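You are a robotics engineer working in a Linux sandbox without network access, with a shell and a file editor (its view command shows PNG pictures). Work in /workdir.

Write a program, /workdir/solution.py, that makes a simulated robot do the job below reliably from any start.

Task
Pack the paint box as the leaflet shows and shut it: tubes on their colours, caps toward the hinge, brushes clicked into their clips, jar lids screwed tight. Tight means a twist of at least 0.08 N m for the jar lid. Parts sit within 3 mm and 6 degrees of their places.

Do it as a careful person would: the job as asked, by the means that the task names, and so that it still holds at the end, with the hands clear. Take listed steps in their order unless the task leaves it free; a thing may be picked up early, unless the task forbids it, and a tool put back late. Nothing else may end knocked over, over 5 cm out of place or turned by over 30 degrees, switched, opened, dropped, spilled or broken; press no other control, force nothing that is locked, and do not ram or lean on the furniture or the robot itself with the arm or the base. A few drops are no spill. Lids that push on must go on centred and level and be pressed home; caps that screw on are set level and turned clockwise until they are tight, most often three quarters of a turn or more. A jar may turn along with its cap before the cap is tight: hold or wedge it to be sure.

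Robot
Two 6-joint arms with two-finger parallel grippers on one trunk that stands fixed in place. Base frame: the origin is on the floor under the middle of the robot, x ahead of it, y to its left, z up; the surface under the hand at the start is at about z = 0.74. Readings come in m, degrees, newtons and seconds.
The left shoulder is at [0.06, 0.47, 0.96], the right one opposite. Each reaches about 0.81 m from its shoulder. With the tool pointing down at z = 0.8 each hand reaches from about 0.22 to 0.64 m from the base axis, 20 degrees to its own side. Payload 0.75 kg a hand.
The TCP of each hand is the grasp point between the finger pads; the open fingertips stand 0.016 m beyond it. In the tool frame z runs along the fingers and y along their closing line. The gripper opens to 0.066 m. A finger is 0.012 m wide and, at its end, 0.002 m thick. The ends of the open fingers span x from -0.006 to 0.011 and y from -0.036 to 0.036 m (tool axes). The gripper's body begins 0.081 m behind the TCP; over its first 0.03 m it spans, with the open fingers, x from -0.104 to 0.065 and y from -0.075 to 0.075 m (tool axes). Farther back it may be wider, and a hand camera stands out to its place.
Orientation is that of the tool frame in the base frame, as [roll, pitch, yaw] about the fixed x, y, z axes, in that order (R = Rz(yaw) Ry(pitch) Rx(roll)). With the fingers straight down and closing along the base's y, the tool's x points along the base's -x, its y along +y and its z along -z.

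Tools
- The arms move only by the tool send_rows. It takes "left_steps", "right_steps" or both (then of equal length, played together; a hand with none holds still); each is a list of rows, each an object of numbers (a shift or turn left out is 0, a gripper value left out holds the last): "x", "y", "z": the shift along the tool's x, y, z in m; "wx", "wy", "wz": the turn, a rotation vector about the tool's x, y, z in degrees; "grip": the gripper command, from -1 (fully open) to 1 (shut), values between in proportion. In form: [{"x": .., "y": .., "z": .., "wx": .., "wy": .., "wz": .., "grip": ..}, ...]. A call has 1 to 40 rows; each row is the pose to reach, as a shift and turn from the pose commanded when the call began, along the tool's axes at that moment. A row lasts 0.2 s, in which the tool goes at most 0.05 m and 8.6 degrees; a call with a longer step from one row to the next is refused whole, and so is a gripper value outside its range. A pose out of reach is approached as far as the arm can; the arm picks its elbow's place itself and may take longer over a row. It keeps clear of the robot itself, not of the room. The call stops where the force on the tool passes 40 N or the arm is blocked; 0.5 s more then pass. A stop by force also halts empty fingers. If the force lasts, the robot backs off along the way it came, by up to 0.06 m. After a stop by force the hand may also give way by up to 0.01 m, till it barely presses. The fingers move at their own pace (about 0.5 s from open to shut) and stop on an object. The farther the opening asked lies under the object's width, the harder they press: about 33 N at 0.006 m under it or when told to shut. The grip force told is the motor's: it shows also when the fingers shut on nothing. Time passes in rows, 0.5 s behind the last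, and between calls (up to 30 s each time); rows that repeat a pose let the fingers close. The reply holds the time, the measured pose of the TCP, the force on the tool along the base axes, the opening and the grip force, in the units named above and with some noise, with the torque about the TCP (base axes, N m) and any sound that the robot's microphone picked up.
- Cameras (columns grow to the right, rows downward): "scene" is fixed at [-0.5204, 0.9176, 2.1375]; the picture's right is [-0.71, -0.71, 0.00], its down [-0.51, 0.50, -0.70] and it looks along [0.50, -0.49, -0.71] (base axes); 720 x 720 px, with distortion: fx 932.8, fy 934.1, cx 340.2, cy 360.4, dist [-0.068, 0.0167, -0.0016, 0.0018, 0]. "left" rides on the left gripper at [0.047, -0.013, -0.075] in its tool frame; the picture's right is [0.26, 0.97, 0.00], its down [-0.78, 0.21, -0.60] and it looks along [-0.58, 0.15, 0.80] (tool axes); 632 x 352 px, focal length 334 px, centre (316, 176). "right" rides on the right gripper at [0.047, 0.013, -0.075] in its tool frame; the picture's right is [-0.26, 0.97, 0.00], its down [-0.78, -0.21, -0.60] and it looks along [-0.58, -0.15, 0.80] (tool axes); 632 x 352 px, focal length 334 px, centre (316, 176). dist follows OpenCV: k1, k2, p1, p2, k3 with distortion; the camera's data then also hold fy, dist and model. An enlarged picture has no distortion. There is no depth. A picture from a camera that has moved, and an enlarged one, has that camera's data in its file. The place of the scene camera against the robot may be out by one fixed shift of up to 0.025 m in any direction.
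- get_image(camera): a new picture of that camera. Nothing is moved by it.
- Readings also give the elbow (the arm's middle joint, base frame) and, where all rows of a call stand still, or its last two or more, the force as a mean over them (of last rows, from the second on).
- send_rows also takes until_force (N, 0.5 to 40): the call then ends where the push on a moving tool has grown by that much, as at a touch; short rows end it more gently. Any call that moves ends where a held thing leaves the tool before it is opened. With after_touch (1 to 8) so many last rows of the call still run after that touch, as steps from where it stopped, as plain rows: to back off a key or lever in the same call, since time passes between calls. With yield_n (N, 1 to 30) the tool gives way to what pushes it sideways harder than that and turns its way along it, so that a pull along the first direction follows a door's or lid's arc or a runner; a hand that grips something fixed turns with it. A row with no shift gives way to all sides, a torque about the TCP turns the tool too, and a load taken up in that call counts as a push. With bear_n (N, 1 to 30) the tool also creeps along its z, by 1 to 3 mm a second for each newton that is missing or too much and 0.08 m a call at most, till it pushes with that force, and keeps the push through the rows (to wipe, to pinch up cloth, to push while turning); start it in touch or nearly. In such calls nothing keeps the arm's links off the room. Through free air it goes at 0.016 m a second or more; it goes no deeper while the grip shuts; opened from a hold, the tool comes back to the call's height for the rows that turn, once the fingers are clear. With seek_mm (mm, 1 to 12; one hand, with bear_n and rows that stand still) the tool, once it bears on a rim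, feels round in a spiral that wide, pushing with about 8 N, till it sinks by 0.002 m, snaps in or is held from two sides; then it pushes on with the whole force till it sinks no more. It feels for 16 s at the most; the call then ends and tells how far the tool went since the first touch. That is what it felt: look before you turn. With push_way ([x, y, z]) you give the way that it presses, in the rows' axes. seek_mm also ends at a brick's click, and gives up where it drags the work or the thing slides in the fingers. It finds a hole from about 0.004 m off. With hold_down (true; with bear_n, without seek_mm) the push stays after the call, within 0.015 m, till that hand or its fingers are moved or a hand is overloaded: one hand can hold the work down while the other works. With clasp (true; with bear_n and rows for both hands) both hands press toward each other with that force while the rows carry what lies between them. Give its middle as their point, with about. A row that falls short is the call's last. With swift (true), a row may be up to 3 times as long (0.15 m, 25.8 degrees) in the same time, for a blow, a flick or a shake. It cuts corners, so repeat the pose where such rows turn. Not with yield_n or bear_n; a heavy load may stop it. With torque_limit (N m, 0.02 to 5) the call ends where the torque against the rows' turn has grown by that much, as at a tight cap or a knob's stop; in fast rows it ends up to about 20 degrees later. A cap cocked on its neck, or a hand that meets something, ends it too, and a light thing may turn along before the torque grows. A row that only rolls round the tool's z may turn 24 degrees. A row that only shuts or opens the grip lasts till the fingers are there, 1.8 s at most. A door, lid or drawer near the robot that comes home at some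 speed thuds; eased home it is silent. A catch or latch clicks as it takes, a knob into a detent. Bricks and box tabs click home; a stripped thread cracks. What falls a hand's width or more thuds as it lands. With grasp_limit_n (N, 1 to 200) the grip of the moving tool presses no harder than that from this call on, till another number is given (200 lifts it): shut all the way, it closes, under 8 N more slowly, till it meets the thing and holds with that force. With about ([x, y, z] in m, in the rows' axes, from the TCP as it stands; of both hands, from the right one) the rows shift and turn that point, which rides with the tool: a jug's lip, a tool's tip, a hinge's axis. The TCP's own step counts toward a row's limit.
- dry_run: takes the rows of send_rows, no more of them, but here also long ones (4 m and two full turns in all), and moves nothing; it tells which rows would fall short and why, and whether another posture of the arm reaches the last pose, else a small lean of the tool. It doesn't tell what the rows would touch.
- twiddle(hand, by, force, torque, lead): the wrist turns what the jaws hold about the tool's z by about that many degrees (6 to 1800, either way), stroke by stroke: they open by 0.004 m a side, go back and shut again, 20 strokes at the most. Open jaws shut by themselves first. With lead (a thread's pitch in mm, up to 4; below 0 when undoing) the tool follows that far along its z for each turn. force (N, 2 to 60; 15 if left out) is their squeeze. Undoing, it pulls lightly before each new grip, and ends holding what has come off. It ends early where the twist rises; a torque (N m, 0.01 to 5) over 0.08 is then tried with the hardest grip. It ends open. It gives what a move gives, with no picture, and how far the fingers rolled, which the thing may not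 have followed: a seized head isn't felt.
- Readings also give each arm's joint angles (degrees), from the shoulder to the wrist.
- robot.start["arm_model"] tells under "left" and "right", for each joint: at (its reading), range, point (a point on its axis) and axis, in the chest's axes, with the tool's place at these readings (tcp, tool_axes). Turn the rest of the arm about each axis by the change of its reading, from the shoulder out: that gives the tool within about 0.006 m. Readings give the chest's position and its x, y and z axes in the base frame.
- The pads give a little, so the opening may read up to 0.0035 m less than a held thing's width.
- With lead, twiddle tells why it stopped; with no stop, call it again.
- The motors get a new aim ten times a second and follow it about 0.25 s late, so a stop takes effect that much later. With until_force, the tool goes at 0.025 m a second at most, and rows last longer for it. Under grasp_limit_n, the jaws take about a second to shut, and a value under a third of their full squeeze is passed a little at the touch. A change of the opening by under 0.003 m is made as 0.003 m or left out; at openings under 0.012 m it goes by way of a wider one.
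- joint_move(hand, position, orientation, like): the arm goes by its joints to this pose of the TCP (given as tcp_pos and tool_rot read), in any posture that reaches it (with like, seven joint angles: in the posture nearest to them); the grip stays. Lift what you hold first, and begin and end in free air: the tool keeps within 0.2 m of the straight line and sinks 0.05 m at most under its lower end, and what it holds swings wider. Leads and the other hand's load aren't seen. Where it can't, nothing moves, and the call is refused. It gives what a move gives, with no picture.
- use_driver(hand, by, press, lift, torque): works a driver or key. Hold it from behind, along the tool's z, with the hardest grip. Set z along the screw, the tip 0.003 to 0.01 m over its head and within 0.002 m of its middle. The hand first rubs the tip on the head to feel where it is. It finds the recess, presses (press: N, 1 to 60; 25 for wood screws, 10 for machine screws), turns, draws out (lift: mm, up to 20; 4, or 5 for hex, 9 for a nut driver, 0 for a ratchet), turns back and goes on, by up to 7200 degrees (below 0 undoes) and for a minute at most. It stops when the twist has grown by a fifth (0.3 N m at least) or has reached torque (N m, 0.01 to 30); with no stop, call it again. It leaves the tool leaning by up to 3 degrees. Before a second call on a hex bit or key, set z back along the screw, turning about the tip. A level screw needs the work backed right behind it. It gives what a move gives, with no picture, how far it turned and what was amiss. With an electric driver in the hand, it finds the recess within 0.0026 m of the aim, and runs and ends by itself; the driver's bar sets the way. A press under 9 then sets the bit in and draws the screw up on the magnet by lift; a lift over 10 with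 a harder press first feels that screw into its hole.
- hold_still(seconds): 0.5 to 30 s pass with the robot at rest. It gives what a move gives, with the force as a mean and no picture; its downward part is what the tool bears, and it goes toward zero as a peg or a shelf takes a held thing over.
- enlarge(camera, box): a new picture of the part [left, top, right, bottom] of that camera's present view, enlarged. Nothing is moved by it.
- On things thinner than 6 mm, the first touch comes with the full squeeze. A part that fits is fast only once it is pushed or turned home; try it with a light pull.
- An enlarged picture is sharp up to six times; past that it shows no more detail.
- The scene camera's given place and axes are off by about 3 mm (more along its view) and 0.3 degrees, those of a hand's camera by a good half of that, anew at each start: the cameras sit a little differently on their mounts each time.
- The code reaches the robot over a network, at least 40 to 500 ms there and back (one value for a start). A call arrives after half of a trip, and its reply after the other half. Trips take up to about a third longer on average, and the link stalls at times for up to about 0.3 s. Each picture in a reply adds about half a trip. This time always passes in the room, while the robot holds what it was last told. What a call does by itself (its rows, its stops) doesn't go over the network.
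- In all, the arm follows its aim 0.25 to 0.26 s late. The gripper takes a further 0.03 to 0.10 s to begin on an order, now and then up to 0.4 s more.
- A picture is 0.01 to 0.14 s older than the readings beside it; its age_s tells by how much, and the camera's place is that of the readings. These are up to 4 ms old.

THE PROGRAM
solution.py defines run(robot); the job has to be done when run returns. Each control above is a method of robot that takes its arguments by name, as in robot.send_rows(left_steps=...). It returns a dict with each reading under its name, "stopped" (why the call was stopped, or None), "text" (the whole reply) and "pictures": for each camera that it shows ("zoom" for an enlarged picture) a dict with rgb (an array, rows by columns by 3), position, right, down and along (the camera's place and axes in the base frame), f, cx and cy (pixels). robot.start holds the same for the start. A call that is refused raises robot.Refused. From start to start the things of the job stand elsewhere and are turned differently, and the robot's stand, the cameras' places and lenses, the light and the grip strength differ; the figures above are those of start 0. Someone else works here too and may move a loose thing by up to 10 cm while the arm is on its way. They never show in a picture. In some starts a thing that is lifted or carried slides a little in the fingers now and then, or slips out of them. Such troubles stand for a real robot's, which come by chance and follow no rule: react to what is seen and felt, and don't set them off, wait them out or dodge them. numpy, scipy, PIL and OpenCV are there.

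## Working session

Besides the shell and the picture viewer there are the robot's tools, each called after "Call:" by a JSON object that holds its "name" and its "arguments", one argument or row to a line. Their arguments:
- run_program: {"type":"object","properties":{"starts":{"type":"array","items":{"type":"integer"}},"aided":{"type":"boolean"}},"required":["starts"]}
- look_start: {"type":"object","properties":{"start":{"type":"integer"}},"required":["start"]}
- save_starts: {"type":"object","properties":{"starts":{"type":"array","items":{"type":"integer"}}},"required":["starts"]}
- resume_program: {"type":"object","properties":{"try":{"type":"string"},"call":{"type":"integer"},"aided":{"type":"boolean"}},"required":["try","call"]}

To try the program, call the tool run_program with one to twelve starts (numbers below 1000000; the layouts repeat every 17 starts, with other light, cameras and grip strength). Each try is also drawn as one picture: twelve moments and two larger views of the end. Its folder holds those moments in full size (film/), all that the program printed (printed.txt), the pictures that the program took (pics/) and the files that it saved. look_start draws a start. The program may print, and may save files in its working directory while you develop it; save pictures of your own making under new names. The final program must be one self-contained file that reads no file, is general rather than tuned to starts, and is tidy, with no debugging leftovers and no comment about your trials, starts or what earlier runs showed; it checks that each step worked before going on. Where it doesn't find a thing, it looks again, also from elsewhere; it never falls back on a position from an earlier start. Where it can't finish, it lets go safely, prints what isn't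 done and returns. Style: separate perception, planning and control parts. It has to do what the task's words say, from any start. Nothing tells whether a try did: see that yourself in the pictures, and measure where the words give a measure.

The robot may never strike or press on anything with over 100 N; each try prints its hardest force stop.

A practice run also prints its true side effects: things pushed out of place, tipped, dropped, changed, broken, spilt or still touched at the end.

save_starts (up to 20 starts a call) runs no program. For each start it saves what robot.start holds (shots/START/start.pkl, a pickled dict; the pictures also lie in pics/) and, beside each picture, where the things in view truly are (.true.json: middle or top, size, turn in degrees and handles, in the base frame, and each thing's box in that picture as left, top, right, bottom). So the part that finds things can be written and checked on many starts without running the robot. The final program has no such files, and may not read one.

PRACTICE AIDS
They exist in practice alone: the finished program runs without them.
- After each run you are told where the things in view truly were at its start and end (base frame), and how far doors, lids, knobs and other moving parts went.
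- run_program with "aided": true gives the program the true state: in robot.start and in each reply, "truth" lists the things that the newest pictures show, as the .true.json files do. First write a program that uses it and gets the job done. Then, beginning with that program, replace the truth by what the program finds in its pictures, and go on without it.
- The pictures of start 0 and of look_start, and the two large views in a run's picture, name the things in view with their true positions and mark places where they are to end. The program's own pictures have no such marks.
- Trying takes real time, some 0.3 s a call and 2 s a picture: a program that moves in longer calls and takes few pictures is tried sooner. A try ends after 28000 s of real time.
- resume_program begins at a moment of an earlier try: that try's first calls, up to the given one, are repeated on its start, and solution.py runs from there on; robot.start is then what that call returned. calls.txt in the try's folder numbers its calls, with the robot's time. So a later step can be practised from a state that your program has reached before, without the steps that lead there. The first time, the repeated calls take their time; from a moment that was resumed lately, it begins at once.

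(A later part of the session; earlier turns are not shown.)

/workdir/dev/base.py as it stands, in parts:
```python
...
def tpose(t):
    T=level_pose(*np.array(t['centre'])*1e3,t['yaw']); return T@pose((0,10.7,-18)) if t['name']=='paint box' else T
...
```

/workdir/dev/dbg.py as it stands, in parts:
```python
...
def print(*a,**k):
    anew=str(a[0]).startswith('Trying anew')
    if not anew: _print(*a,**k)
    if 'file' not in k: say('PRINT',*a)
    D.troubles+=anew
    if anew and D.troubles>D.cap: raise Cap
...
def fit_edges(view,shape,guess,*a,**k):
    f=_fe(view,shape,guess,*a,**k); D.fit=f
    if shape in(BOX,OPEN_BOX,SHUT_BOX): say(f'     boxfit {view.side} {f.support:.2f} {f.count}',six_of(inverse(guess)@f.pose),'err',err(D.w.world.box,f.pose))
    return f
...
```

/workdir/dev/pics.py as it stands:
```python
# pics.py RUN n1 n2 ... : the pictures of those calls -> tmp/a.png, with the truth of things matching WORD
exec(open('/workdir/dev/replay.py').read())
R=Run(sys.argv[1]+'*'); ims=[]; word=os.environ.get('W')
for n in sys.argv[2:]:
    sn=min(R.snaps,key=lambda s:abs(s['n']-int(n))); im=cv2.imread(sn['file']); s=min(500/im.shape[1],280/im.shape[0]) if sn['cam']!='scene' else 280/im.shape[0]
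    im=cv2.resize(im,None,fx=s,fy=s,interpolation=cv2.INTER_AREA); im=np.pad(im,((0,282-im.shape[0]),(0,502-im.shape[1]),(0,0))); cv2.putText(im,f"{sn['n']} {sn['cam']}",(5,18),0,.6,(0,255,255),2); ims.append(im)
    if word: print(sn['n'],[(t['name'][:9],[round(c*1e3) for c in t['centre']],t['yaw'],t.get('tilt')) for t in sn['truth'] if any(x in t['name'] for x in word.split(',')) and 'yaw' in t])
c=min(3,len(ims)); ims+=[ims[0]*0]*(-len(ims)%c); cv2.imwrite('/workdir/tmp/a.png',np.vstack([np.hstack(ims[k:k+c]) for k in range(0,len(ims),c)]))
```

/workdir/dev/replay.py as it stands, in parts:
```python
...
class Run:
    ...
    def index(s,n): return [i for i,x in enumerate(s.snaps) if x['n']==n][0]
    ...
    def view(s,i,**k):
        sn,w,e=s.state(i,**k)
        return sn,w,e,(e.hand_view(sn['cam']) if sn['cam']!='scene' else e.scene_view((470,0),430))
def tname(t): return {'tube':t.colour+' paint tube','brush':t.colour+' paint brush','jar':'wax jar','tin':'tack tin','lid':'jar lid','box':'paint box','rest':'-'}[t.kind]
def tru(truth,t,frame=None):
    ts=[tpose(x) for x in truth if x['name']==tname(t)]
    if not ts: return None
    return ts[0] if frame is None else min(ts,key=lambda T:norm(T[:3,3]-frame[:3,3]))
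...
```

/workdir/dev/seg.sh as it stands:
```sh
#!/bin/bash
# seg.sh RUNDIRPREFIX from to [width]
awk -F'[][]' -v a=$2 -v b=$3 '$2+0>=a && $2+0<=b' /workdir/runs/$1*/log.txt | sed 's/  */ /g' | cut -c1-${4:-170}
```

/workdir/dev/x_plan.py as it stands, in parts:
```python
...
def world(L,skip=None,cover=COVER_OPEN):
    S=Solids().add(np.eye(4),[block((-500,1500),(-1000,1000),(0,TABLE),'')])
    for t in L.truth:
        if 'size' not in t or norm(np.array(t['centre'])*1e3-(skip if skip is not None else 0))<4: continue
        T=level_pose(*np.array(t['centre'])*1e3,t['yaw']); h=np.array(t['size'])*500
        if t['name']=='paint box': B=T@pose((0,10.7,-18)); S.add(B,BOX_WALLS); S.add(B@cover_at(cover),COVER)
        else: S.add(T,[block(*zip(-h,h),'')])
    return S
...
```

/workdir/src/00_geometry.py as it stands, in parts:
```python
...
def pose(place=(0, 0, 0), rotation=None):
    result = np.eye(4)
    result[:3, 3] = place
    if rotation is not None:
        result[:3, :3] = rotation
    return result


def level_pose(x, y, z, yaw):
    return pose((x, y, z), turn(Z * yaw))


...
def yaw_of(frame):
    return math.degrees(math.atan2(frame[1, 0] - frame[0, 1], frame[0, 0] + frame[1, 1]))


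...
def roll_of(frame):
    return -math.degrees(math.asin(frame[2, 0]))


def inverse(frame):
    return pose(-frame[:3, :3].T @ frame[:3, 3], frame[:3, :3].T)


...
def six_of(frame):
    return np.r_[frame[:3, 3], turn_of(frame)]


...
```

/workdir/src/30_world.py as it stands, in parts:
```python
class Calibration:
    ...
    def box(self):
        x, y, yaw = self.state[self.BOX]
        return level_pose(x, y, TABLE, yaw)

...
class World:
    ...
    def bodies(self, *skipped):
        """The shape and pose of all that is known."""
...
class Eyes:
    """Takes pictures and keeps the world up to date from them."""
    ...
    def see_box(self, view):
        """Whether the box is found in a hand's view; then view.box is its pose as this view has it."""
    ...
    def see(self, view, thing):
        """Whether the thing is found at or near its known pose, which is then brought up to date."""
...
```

```bash
cd /workdir; dev/seg.sh 032_start0 150 420 170 | grep -v -E "boxfit" | cut -c1-150 | head -150
```

```text
[152] ok yellow tube sup 0.26 n 155 col 0.29 sh 0.78 [323.7 112.9 757.5] err [ 4.9 -1.1 0.5 0. ]
[152] packed yellow tube True (array([ 0.9, -0.2, -0. , 0. ]), 0) true [-0.4 0.3 -0.5 0. ] tilt 0
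[152] ===== pack orange tube 0 t=318 real=255
[152] take orange tube left [332.5 294.7 749.3] tilt 0 [-32. 23. 124. -0. 33. -18.]
[154] ok orange tube sup 0.33 n 196 col 0.27 sh 0.79 [336.7 293.4 749.3] err [ 4.4 -0.7 0.3 -0.1]
[155] settled [-0.1 0.6 -0.9] 0.4
[156] NO orange tube sup 0.00 n 227 col 0.00 sh 0.56 [332.4 294.3 749.3] err [-80.6 -25.7 0.3 4.9]
[156] NO orange tube sup 0.00 n 183 col 0.00 sh 0.48 [325. 289.9 749.3] err [-88. -30.1 0.3 -5.1]
[156] PRINT Trying anew: the orange tube is not where it was.
[156] recover File "solution.py", line 2334, in pack self.take(way) ~~~~~~~~~^^^^^ File "solution.py", line 2585, in g r=f(s,*a,**k) File "solution.py
[159] ===== pack orange tube 1 t=325 real=261
[161] take orange tube left [416.7 320.1 749.4] tilt 0 [-23. 30. 109. -0. 41. -4.]
[163] ok orange tube sup 0.31 n 202 col 0.26 sh 0.79 [421.5 318.8 749.3] err [4.1 0.2 0.3 0.1]
[166] settled [-0. 0.4 -0.4] 0.1
[167] ok orange tube sup 0.94 n 223 col 0.78 sh 0.55 [417.2 320.2 749.3] err [4.2 0.2 0.3 0.2]
[170] settled [0.5 1. 0.3] 0.2
[171] grip 0.0 -> 20.8
[175] held 0.85 231 [-0.4 0.6 0.6 0. -0.4 -0.3] est [ 1. -1.8 43.1 0. ] true [ 0.5 -1.9 44.5 0. ] tilt 2
[178] settled [-0.6 1.1 -1.5] 0.3
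[179] held 0.87 213 [-0.1 -0. 0.3 0. -0. -0.3] est [-1.3 -0.5 19.1 0.3] true [-1.5 -0.8 21.5 0. ] tilt 2
[182] settled [ 1.7 -1.4 0.1] 0.5
[183] settled [-0.1 0. 0.4] 0.2
[183] lowered True [-0.1 0. 1.9]
[184] grip 26.8 -> 26.7
[187] ok orange tube sup 0.25 n 167 col 0.28 sh 0.77 [323.6 83.6 757.5] err [ 4.7 -0.6 -0.5 0.9]
[189] ok orange tube sup 0.31 n 189 col 0.26 sh 1.00 [324. 85.5 757.5] err [ 4.9 -0.4 -0.5 0.6]
[191] ok orange tube sup 0.37 n 198 col 0.34 sh 0.95 [310.4 85.3 757.5] err [ 5. 0.1 -0.5 0.6]
[191] packed orange tube False (array([-2.9, -1.2, 0. , 1.8]), 0) true [-3.5 -0.7 0.5 1. ] tilt 21
[191] ===== pack orange tube 2 t=372 real=300
[193] ok orange tube sup 0.32 n 177 col 0.29 sh 0.95 [324.3 86.3 757.5] err [ 5. 0.1 -0.5 0.5]
[193] take orange tube left [319. 85.1 757.5] tilt 8 [-57. 43. 82. 4. 62. -62.]
[195] ok orange tube sup 0.31 n 154 col 0.28 sh 0.76 [323.1 85.6 757.5] err [ 4.9 -0.6 -0.5 0.7]
[198] settled [ 0.1 -0.2 -0.5] 0.2
[199] ok orange tube sup 0.28 n 239 col 0.28 sh 0.79 [320.8 83.7 757.5] err [ 5.1 -0.7 -0.5 1. ]
[200] settled [-0.2 0.4 0.7] 0.3
[201] grip 0.0 -> 19.5
[205] held 0.81 220 [-0.7 0.3 1.9 0. -0.1 0.2] est [ 0.1 0.3 42.4 -0.2] true [-0.4 0.1 43.5 0. ] tilt 35
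[208] settled [-0.5 0. -0.4] 0.1
[209] held 0.76 215 [-0.1 0. 0.4 0. 0. -0. ] est [-0.2 -0.4 20.2 0.2] true [-0.5 -0.8 21.5 0. ] tilt 35
[212] settled [ 0.5 -0.7 0. ] 0.2
[213] settled [-0.3 0.7 0.5] 0.2
[213] lowered True [-0.3 0.7 2. ]
[214] grip 25.2 -> 25.3
[217] ok orange tube sup 0.34 n 161 col 0.18 sh 0.80 [325.9 85.7 757.5] err [ 4.4 -1.5 0.5 -0.5]
[217] packed orange tube True (array([ 0.9, -0.7, -0. , -0.6]), 0) true [-0.4 0.1 -0.5 0. ] tilt 30
[217] ===== pack red tube 0 t=408 real=332
[217] take red tube left [491.3 217.5 749.3] tilt 25 [-35. 34. 107. 35. 19. 141.]
[219] ok red tube sup 0.29 n 189 col 0.21 sh 0.74 [490.3 218.4 749.3] err [ 4.4 0.7 0.3 -0.1]
[220] settled [-0.7 -0.6 0.2] 0.1
[221] ok red tube sup 0.88 n 237 col 0.79 sh 0.57 [490.4 218.3 749.3] err [4.4 1.3 0.3 0.4]
[222] settled [-0.3 -0.4 -0.9] 0.2
[223] grip 0.0 -> 20.8
[227] held 0.83 271 [ 2.6 0.5 -0.4 0. -0.1 -0.8] est [-0.8 -2.2 46.5 0.7] true [-1.5 -2. 47.5 0. ] tilt 3
[230] settled [ 0.6 -0.3 0.2] 0.2
[231] held 0.78 280 [ 0. -0.1 0.1 0. -0.2 -0.2] est [ 0.1 0.6 21.2 0. ] true [-0.4 1. 22.5 -1. ] tilt 3
[234] settled [-0.2 0.5 -0.7] 0.2
[235] settled [0.8 0.6 0.2] 0.2
[235] lowered True [0.8 0.6 5.2]
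[236] grip 26.8 -> 26.7
[239] ok red tube sup 0.38 n 151 col 0.31 sh 0.73 [326.8 43.1 757.5] err [ 5.1 -1.8 0.5 0.9]
[241] ok red tube sup 0.30 n 147 col 0.32 sh 0.96 [326.7 39.5 755.3] err [ 5.1 -1.9 0.4 1.2]
[243] ok red tube sup 0.24 n 168 col 0.31 sh 1.00 [327.6 41.7 756.6] err [ 5.9 -2.6 -0. 1.7]
[243] packed red tube False (array([ 5. , 0.6, 0. , -1.2]), 0) true [ 3.6 0.9 -0.5 -2. ] tilt 30
[243] ===== pack red tube 1 t=454 real=372
[245] ok red tube sup 0.31 n 169 col 0.31 sh 1.00 [327.8 41.4 756.3] err [ 5.8 -2.4 0.1 1.8]
[245] take red tube left [322.8 42.6 757.1] tilt 14 [-61. 56. 57. 8. 81. -64.]
[247] ok red tube sup 0.22 n 146 col 0.24 sh 0.78 [327. 42.7 757.5] err [ 5. -1.4 0.5 -0.5]
[247] PRINT Trying anew: the red tube lies otherwise than planned.
[247] recover n.py", line 2334, in pack self.take(way) ~~~~~~~~~^^^^^ File "solution.py", line 2585, in g r=f(s,*a,**k) File "solution.py", line 2171,
[250] ===== pack red tube 2 t=464 real=380
[250] take red tube left [322. 43.6 757.5] tilt 0 [-57. 45. 78. 0. 58. -57.]
[252] ok red tube sup 0.24 n 155 col 0.30 sh 0.78 [327.2 43.2 757.5] err [ 5.1 -1.1 0.5 -0.3]
[255] settled [-0.1 0.3 -1.2] 0.3
[256] ok red tube sup 0.28 n 217 col 0.31 sh 0.80 [326.4 43.4 757.5] err [ 5.2 -1.2 0.5 -0.4]
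[259] settled [ 1.2 -0.4 3. ] 0.2
[260] grip 0.0 -> 23.2
[260] PRINT Trying anew: the red tube is not in the hand.
[260] recover Traceback (most recent call last): File "solution.py", line 2585, in g r=f(s,*a,**k) File "solution.py", line 2334, in pack self.take(wa
[261] grip 31.2 -> 31.2
[265] ===== pack red tube 3 t=487 real=397
[267] seek_in_box red tube True [ 4.4 -1.5 2.6 -1.7]
[270] take red tube left [321.3 48.6 757.5] tilt 0 [-58. 43. 81. -0. 56. 125.]
[273] ok red tube sup 0.44 n 101 col 0.39 sh 0.66 [325.5 40.5 752.9] err [ 3.6 -0.9 -1.5 -0.7]
[273] PRINT Trying anew: the red tube lies otherwise than planned.
[273] recover n.py", line 2334, in pack self.take(way) ~~~~~~~~~^^^^^ File "solution.py", line 2585, in g r=f(s,*a,**k) File "solution.py", line 2171,
[276] ===== pack purple tube 0 t=518 real=418
[276] take purple tube left [291. 437. 749.3] tilt 0 [ -9. 13. 144. -0. 23. 12.]
[278] ok purple tube sup 0.19 n 194 col 0.23 sh 0.76 [290. 435. 749.3] err [4.4 0.2 0.3 0.5]
[281] settled [-0.3 -0.2 -0.2] 0.1
[282] ok purple tube sup 0.20 n 261 col 0.29 sh 0.79 [290.8 434.4 749.3] err [ 4.2 -0. 0.3 0.3]
[285] settled [0.6 0.9 0.3] 0.2
[286] grip 0.0 -> 20.8
[290] held 0.87 205 [-0.3 0.4 -0.1 0. -0.1 0.1] est [ 1.9 -0.7 43.4 0.1] true [ 1.6 -1.2 44.5 0. ] tilt 0
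[293] settled [ 0.2 1.1 -1.1] 0.3
[294] held 0.90 211 [-0. -0.2 0.1 -0. -0.1 -0. ] est [-0.9 0.1 19.7 0.2] true [-1.4 -0.1 20.5 0. ] tilt 0
[297] settled [-0.4 0.3 -0.9] 0.2
[298] lowered False [ 2.4 -1.6 5.4]
[300] held 0.88 208 [ 0. -0. -0. 0. -0.1 -0.1] est [-0.5 1.7 23.3 -0.1] true [-1.4 0.9 24.5 0. ] tilt 0
[303] settled [-0.7 0.5 -0.8] 0.1
[304] settled [ 0.7 -0.2 -0.5] 0.2
[304] lowered True [ 0.7 -0.2 1.3]
[305] grip 26.8 -> 25.3
[308] ok purple tube sup 0.93 n 158 col 0.79 sh 0.48 [321.7 15.6 757.5] err [ 3.7 -0.4 0.5 0. ]
[308] packed purple tube True (array([ 0.9, 0.2, -0. , 0.2]), 0) true [ 0.6 0.8 -0.5 0. ] tilt 0
[308] ===== pack blue tube 0 t=561 real=456
[308] take blue tube left [664.2 186.1 749.2] tilt 35 [-21. 61. 54. -25. 36. 42.]
[310] ok blue tube sup 0.26 n 201 col 0.23 sh 0.70 [662.3 184.4 749.3] err [ 6.1 -0.6 0.3 0.4]
[313] settled [1. 0.9 0.6] 0.3
[314] ok blue tube sup 0.70 n 179 col 0.60 sh 0.72 [663.7 184.2 749.2] err [ 6.4 -0.9 0.3 0.2]
[317] settled [-1. 1.3 -1. ] 0.1
[318] grip 0.0 -> 21.0
[322] held 0.84 193 [-0.5 0.6 -1.1 -0. -1. -0.1] est [-2.1 -2.1 42.2 0.4] true [-1.5 -4.3 43.5 0. ] tilt 1
[325] settled [ 0.1 -0.5 0.1] 0.2
[326] held 0.90 192 [ 0.8 -0.1 -1.6 0. 0.2 0. ] est [ 0.6 -1.6 22. -0. ] true [ 0.5 -2.3 22.5 0. ] tilt 1
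[329] settled [ 0. -1.9 1.2] 0.2
[332] settled [ 0.5 -0.5 1.1] 0.2
[332] lowered True [ 0.5 -0.5 6.5]
[333] grip 27.0 -> 25.3
[336] ok blue tube sup 0.98 n 119 col 0.81 sh 0.45 [321.8 -17. 757.5] err [ 3.8 -0. 0.5 1.1]
[336] packed blue tube True (array([ 0.4, -0.9, -0. , 1.2]), 0) true [ 0.6 -0.3 -0.5 0. ] tilt 0
[336] ===== pack green tube 0 t=605 real=494
[336] take green tube left [660.8 316.5 749.4] tilt 14 [ -12. 57. 55. -6. 54. -125.]
[338] ok green tube sup 0.16 n 183 col 0.25 sh 0.73 [660.2 317.1 749.3] err [3.8 1.1 0.3 0.1]
[340] settled [-0.1 1. 0.4] 0.4
[341] ok green tube sup 0.17 n 255 col 0.26 sh 0.75 [659.7 317.6 749.3] err [ 3.6 1.2 0.3 -0.1]
[344] settled [-0.2 0.5 0.1] 0.2
[345] grip 0.0 -> 21.0
[349] held 0.89 277 [ 0.9 0.5 -0.6 -0. -0.1 0.2] est [-0.3 -0.7 44.4 -0.3] true [-0.4 -1.5 46.5 -1. ] tilt 2
[351] settled [0.6 0.4 0.3] 0.2
[352] held 0.88 285 [ 0.1 0.1 -0.3 0. -0.5 -0.1] est [-0.8 0.7 21.7 0.2] true [-0.3 0.5 23.5 0. ] tilt 2
[355] settled [0.4 1.3 0.1] 0.2
[358] settled [ 0.1 0.1 -1. ] 0.1
[358] lowered True [0.1 0.1 2.7]
[359] grip 27.0 -> 26.7
[362] ok green tube sup 0.37 n 158 col 0.24 sh 0.76 [328. -55. 757.5] err [ 3.9 -0.1 0.5 -0.2]
[362] packed green tube True (array([ 1.4, -0.9, -0. , -1.1]), 0) true [ 1.6 -0.5 -0.5 -1. ] tilt 0
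[362] ===== pack red tube 0 t=646 real=526
[362] aside red tube
[362] take red tube left [320.6 45.5 755.5] tilt 47 [-50. 42. 87. -25. 50. 149.]
[364] ok red tube sup 0.39 n 113 col 0.37 sh 0.72 [325.2 44.1 756.7] err [ 4. -0.4 0. -0.6]
[366] settled [ 0.6 -0.8 -0.2] 0.1
[367] ok red tube sup 0.36 n 173 col 0.42 sh 0.90 [316.2 44.5 757.5] err [ 4.6 -0. 0.7 0. ]
[369] settled [-0.2 -0.6 -0.4] 0.3
[370] grip 0.0 -> 19.0
[373] held 0.70 347 [-0.4 0.3 0.3 0.1 0.1 -0.2] est [-187.2 74.1 34.5 178.6] true [-186.9 75.6 34.5 178. ] tilt 33
[376] grip 25.0 -> 25.0
[379] ok red tube sup 0.45 n 201 col 0.52 sh 0.79 [388.8 239.9 748.7] err [ 3.5 0.4 0.6 -0.8]
[379] packed red tube False true [-187.9 75.6 -8.5 178. ] tilt 30
[379] ===== pack red tube 1 t=682 real=556
[379] take red tube left [388.5 240.4 749.6] tilt 8 [-25. 27. 119. -42. 30. 12.]
```

```bash
cd /workdir; grep -A16 "inspected" runs/032_start0/log.txt | sed 's/  */ /g' | cut -c1-120; grep -A16 "inspected" runs/032_start12/log.txt | sed 's/  */ /g' | cut -c1-120; cat > tmp/t.py <<'E'
exec(open('/workdir/dev/replay.py').read())
np.set_printoptions(precision=1,suppress=True,linewidth=200)
R=Run('032_start0*')
_r=Eyes.rate
def rate(s,v,t,g,sp,sl):
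    r,f=_r(s,v,t,g,sp,sl); fit=fit_edges(v,t.shape,g,sp,s.world.bodies(t),sl); print('   roll %.0f rating %.2f sup %.2f n %d'%(roll_of(g),r,fit.support,fit.count),six_of(inverse(T)@f)); return r,f
Eyes.rate=rate
for n,k in ((187,2),(189,2),(199,2),(217,2),(239,3),(241,3),(256,3)):
    sn,w,e,v=R.view(R.index(n)); e.see_box(v); t=w.tubes[k]; B=tru(sn['truth'],w.box); x=[x for x in sn['truth'] if x['name']==tname(t)]
    T=w.box.pose@inverse(B)@tpose(x[0]); T=level_pose(*T[:3,3],yaw_of(T)); print(n,x[0]['tilt'],t.doubt); e.see(v,t)
E
python3 tmp/t.py; python3 dev/pics.py 032_start0 187 189 199 217 239 256
```

```text
[778] inspected 
 white tube True [ 0.7 0. -0. -0.7] true [ 1.5 0.4 -0.5 -1. ] tilt 0 
 yellow tube True [ 0.3 0.5 0. -0.6] true [ 0.6 0.3 -0.5 0. ] tilt 0 
 orange tube True [ 1.8 -0.6 0. 3.4] true [ 0.6 0.1 -0.5 0. ] tilt 30 
 red tube True [ 0.5 -0.4 -0. -1. ] true [ 0.6 -0. -0.5 -1. ] tilt 0 
 purple tube True [ 0.6 0.3 -0. -0. ] true [ 0.6 0.8 -0.5 0. ] tilt 0 
 blue tube True [ 0.4 -0.9 -0. 0.2] true [ 0.6 -0.3 -0.5 0. ] tilt 0 
 green tube True [ 1.5 -0.9 -0. -1.2] true [ 1.6 -0.5 -0.5 -1. ] tilt 0 
 red brush True [-0.5 -0. -0. 0.1] true [0.3 0.2 0.5 0. ] tilt 0 
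 blue brush True [-0.1 -0.1 -0. 0.3] true [0.2 0.2 0.5 0. ] tilt 0 
 black brush True [-0.3 -0.5 -0. 0.3] true [ 1.2 0.2 -0.5 0. ] tilt 1 
 tin True [ 0.2 -0.2 0. -1.2] true [0.4 0.2 0. 0. ] tilt 0 
 jar True [ 0.2 -0.3 -0. 0.4] true [ 0.1 0.2 0. -2. ] tilt 0 
 jar True [-0.1 -0.6 -0. 0.7] true [ 0.9 -0.8 0. -2. ] tilt 0 
 lid True [ 0.1 -0.6 -6.3 -0. ] true [ 0.1 0.2 -5.5 -0. ] tilt 0 
 lid True [ 0.4 -0.4 -6.1 0.1] true [ 0.9 -0.8 -5.5 0. ] tilt 0
[778] ===== shut 0 t=1304 real=1101
[574] inspected 
 white tube True [ 1.2 -1.1 -0. -0.4] true [ 1.5 -0.6 -0.5 0. ] tilt 0 
 yellow tube True [-0.4 0.4 -0. 0.5] true [ 0.6 0.3 -0.5 0. ] tilt 0 
 orange tube True [-1.5 0.6 0. 0.3] true [-1.4 1.2 -0.5 0. ] tilt 0 
 red tube True [-0.2 1.4 -0. -0.2] true [-0.3 2. -0.5 0. ] tilt 0 
 purple tube True [-0.5 -1. -0. -0.4] true [-0.4 -0.2 -0.5 0. ] tilt 0 
 blue tube True [-0.7 -0. -0. -0. ] true [-0.4 0.7 -0.5 0. ] tilt 0 
 green tube True [-0.3 -1.3 -0. 0.2] true [ 0.6 -0.5 -0.5 0. ] tilt 0 
 red brush True [-0.2 -0.1 -0. -0.1] true [-0.7 0.2 0.5 0. ] tilt 0 
 blue brush True [-0.4 -0.9 0. 0.1] true [-0.8 0.2 0.5 0. ] tilt 5 
 black brush True [ 0. -0.5 -0. 0.1] true [-0.8 0.2 -0.5 0. ] tilt 0 
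 tin True [-1.1 0.1 0. -0.5] true [-0.6 1.3 0. 0. ] tilt 0 
 jar True [-0.3 -0.6 -0. 0.9] true [ 0.1 1.2 0. -2. ] tilt 0 
 jar True [-0. -0.7 0. -1.3] true [-0. 1.2 0. -1. ] tilt 0 
 lid True [-0.5 -0.6 -6. 0.1] true [ 0.1 1.2 -5.5 0. ] tilt 0 
 lid True [-0.7 -0.1 -6. -0.5] true [-0. 1.2 -5.5 0. ] tilt 0
[574] ===== shut 0 t=990 real=822
187 21 7
   roll -0 rating 1.24 sup 0.74 n 120 [ 0.6 -0.5 -0.5  0.  -0.   0.8]
   roll 0 rating 0.00 sup 0.25 n 167 [   1.6    4.3   -0.5    0.     0.1 -178.1]
189 21 3.114464641424448
   roll -0 rating 1.40 sup 0.82 n 193 [ 0.3 -0.3 -0.5  0.  -0.   0.5]
   roll 30 rating 1.36 sup 0.79 n 204 [ 0.7 -0.3 -0.6 -0.2 30.   0.9]
   roll -30 rating 1.42 sup 0.85 n 188 [  0.8  -0.3  -0.4   0.3 -30.    0.6]
   roll 0 rating 0.00 sup 0.31 n 189 [ -0.3   4.8  -0.5  -0.   -0.1 176.8]
199 21 3.0516921080556534
   roll -0 rating 1.38 sup 0.85 n 202 [ 0.5 -0.2 -0.5 -0.   0.   1. ]
   roll -0 rating 0.00 sup 0.28 n 239 [   1.2    1.5   -0.5   -0.    -0.  -179. ]
217 30 7
   roll -0 rating 1.17 sup 0.70 n 131 [ 1.3 -0.8  0.5 -0.1 -0.  -0.6]
   roll 0 rating 0.00 sup 0.34 n 161 [ -3.7   5.9   0.5  -0.    0.1 177.4]
239 30 7
   roll -0 rating 1.20 sup 0.76 n 139 [ 1.4 -0.3  0.5  0.   0.   0.8]
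   roll -0 rating 0.00 sup 0.38 n 151 [   1.6    4.4    0.5   -0.     0.1 -174.5]
241 30 3.167420090684751
   roll -0 rating 1.30 sup 0.65 n 203 [ 0.9 -0.2  0.5  0.   0.   2.2]
   roll 30 rating 1.48 sup 0.78 n 189 [ 1.6 -0.2  0.4 -0.1 30.   1.1]
   roll -30 rating 0.00 sup 0.60 n 205 [  0.6  -0.3  -0.    0.1 -30.    1.2]
   roll -30 rating 0.00 sup 0.30 n 147 [   5.2    4.4   -1.7  -46.1    0.2 -172.1]
256 30 3.052345869361792
   roll -0 rating 1.37 sup 0.77 n 199 [ 1.  -0.1  0.5 -0.  -0.  -0.4]
   roll 0 rating 0.00 sup 0.28 n 217 [   1.4    4.1    0.5    0.    -0.  -175.3]
```

View /workdir/tmp/a.png

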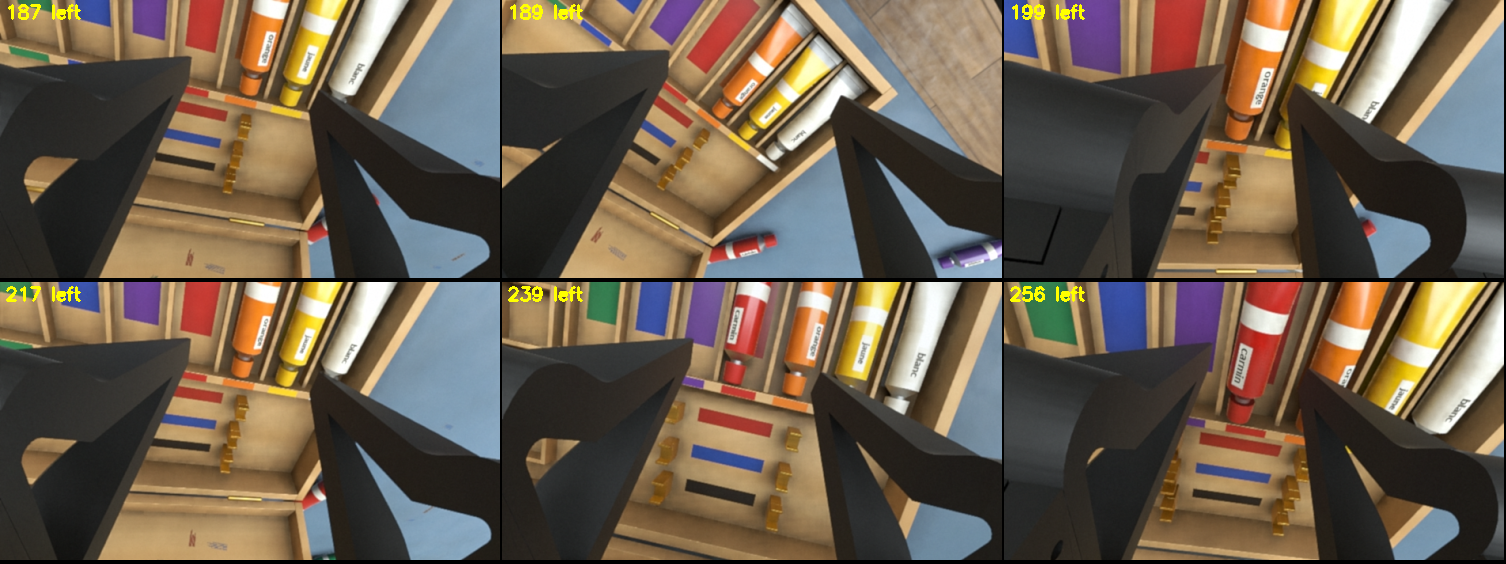

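```bash
cd /workdir; wc -l src/*.py
```

```text
   173 src/00_geometry.py
   188 src/10_shapes.py
   282 src/20_vision.py
   122 src/25_things.py
   469 src/30_world.py
   134 src/40_plan.py
   394 src/45_ways.py
   240 src/50_control.py
   519 src/60_job.py
  2521 total
```

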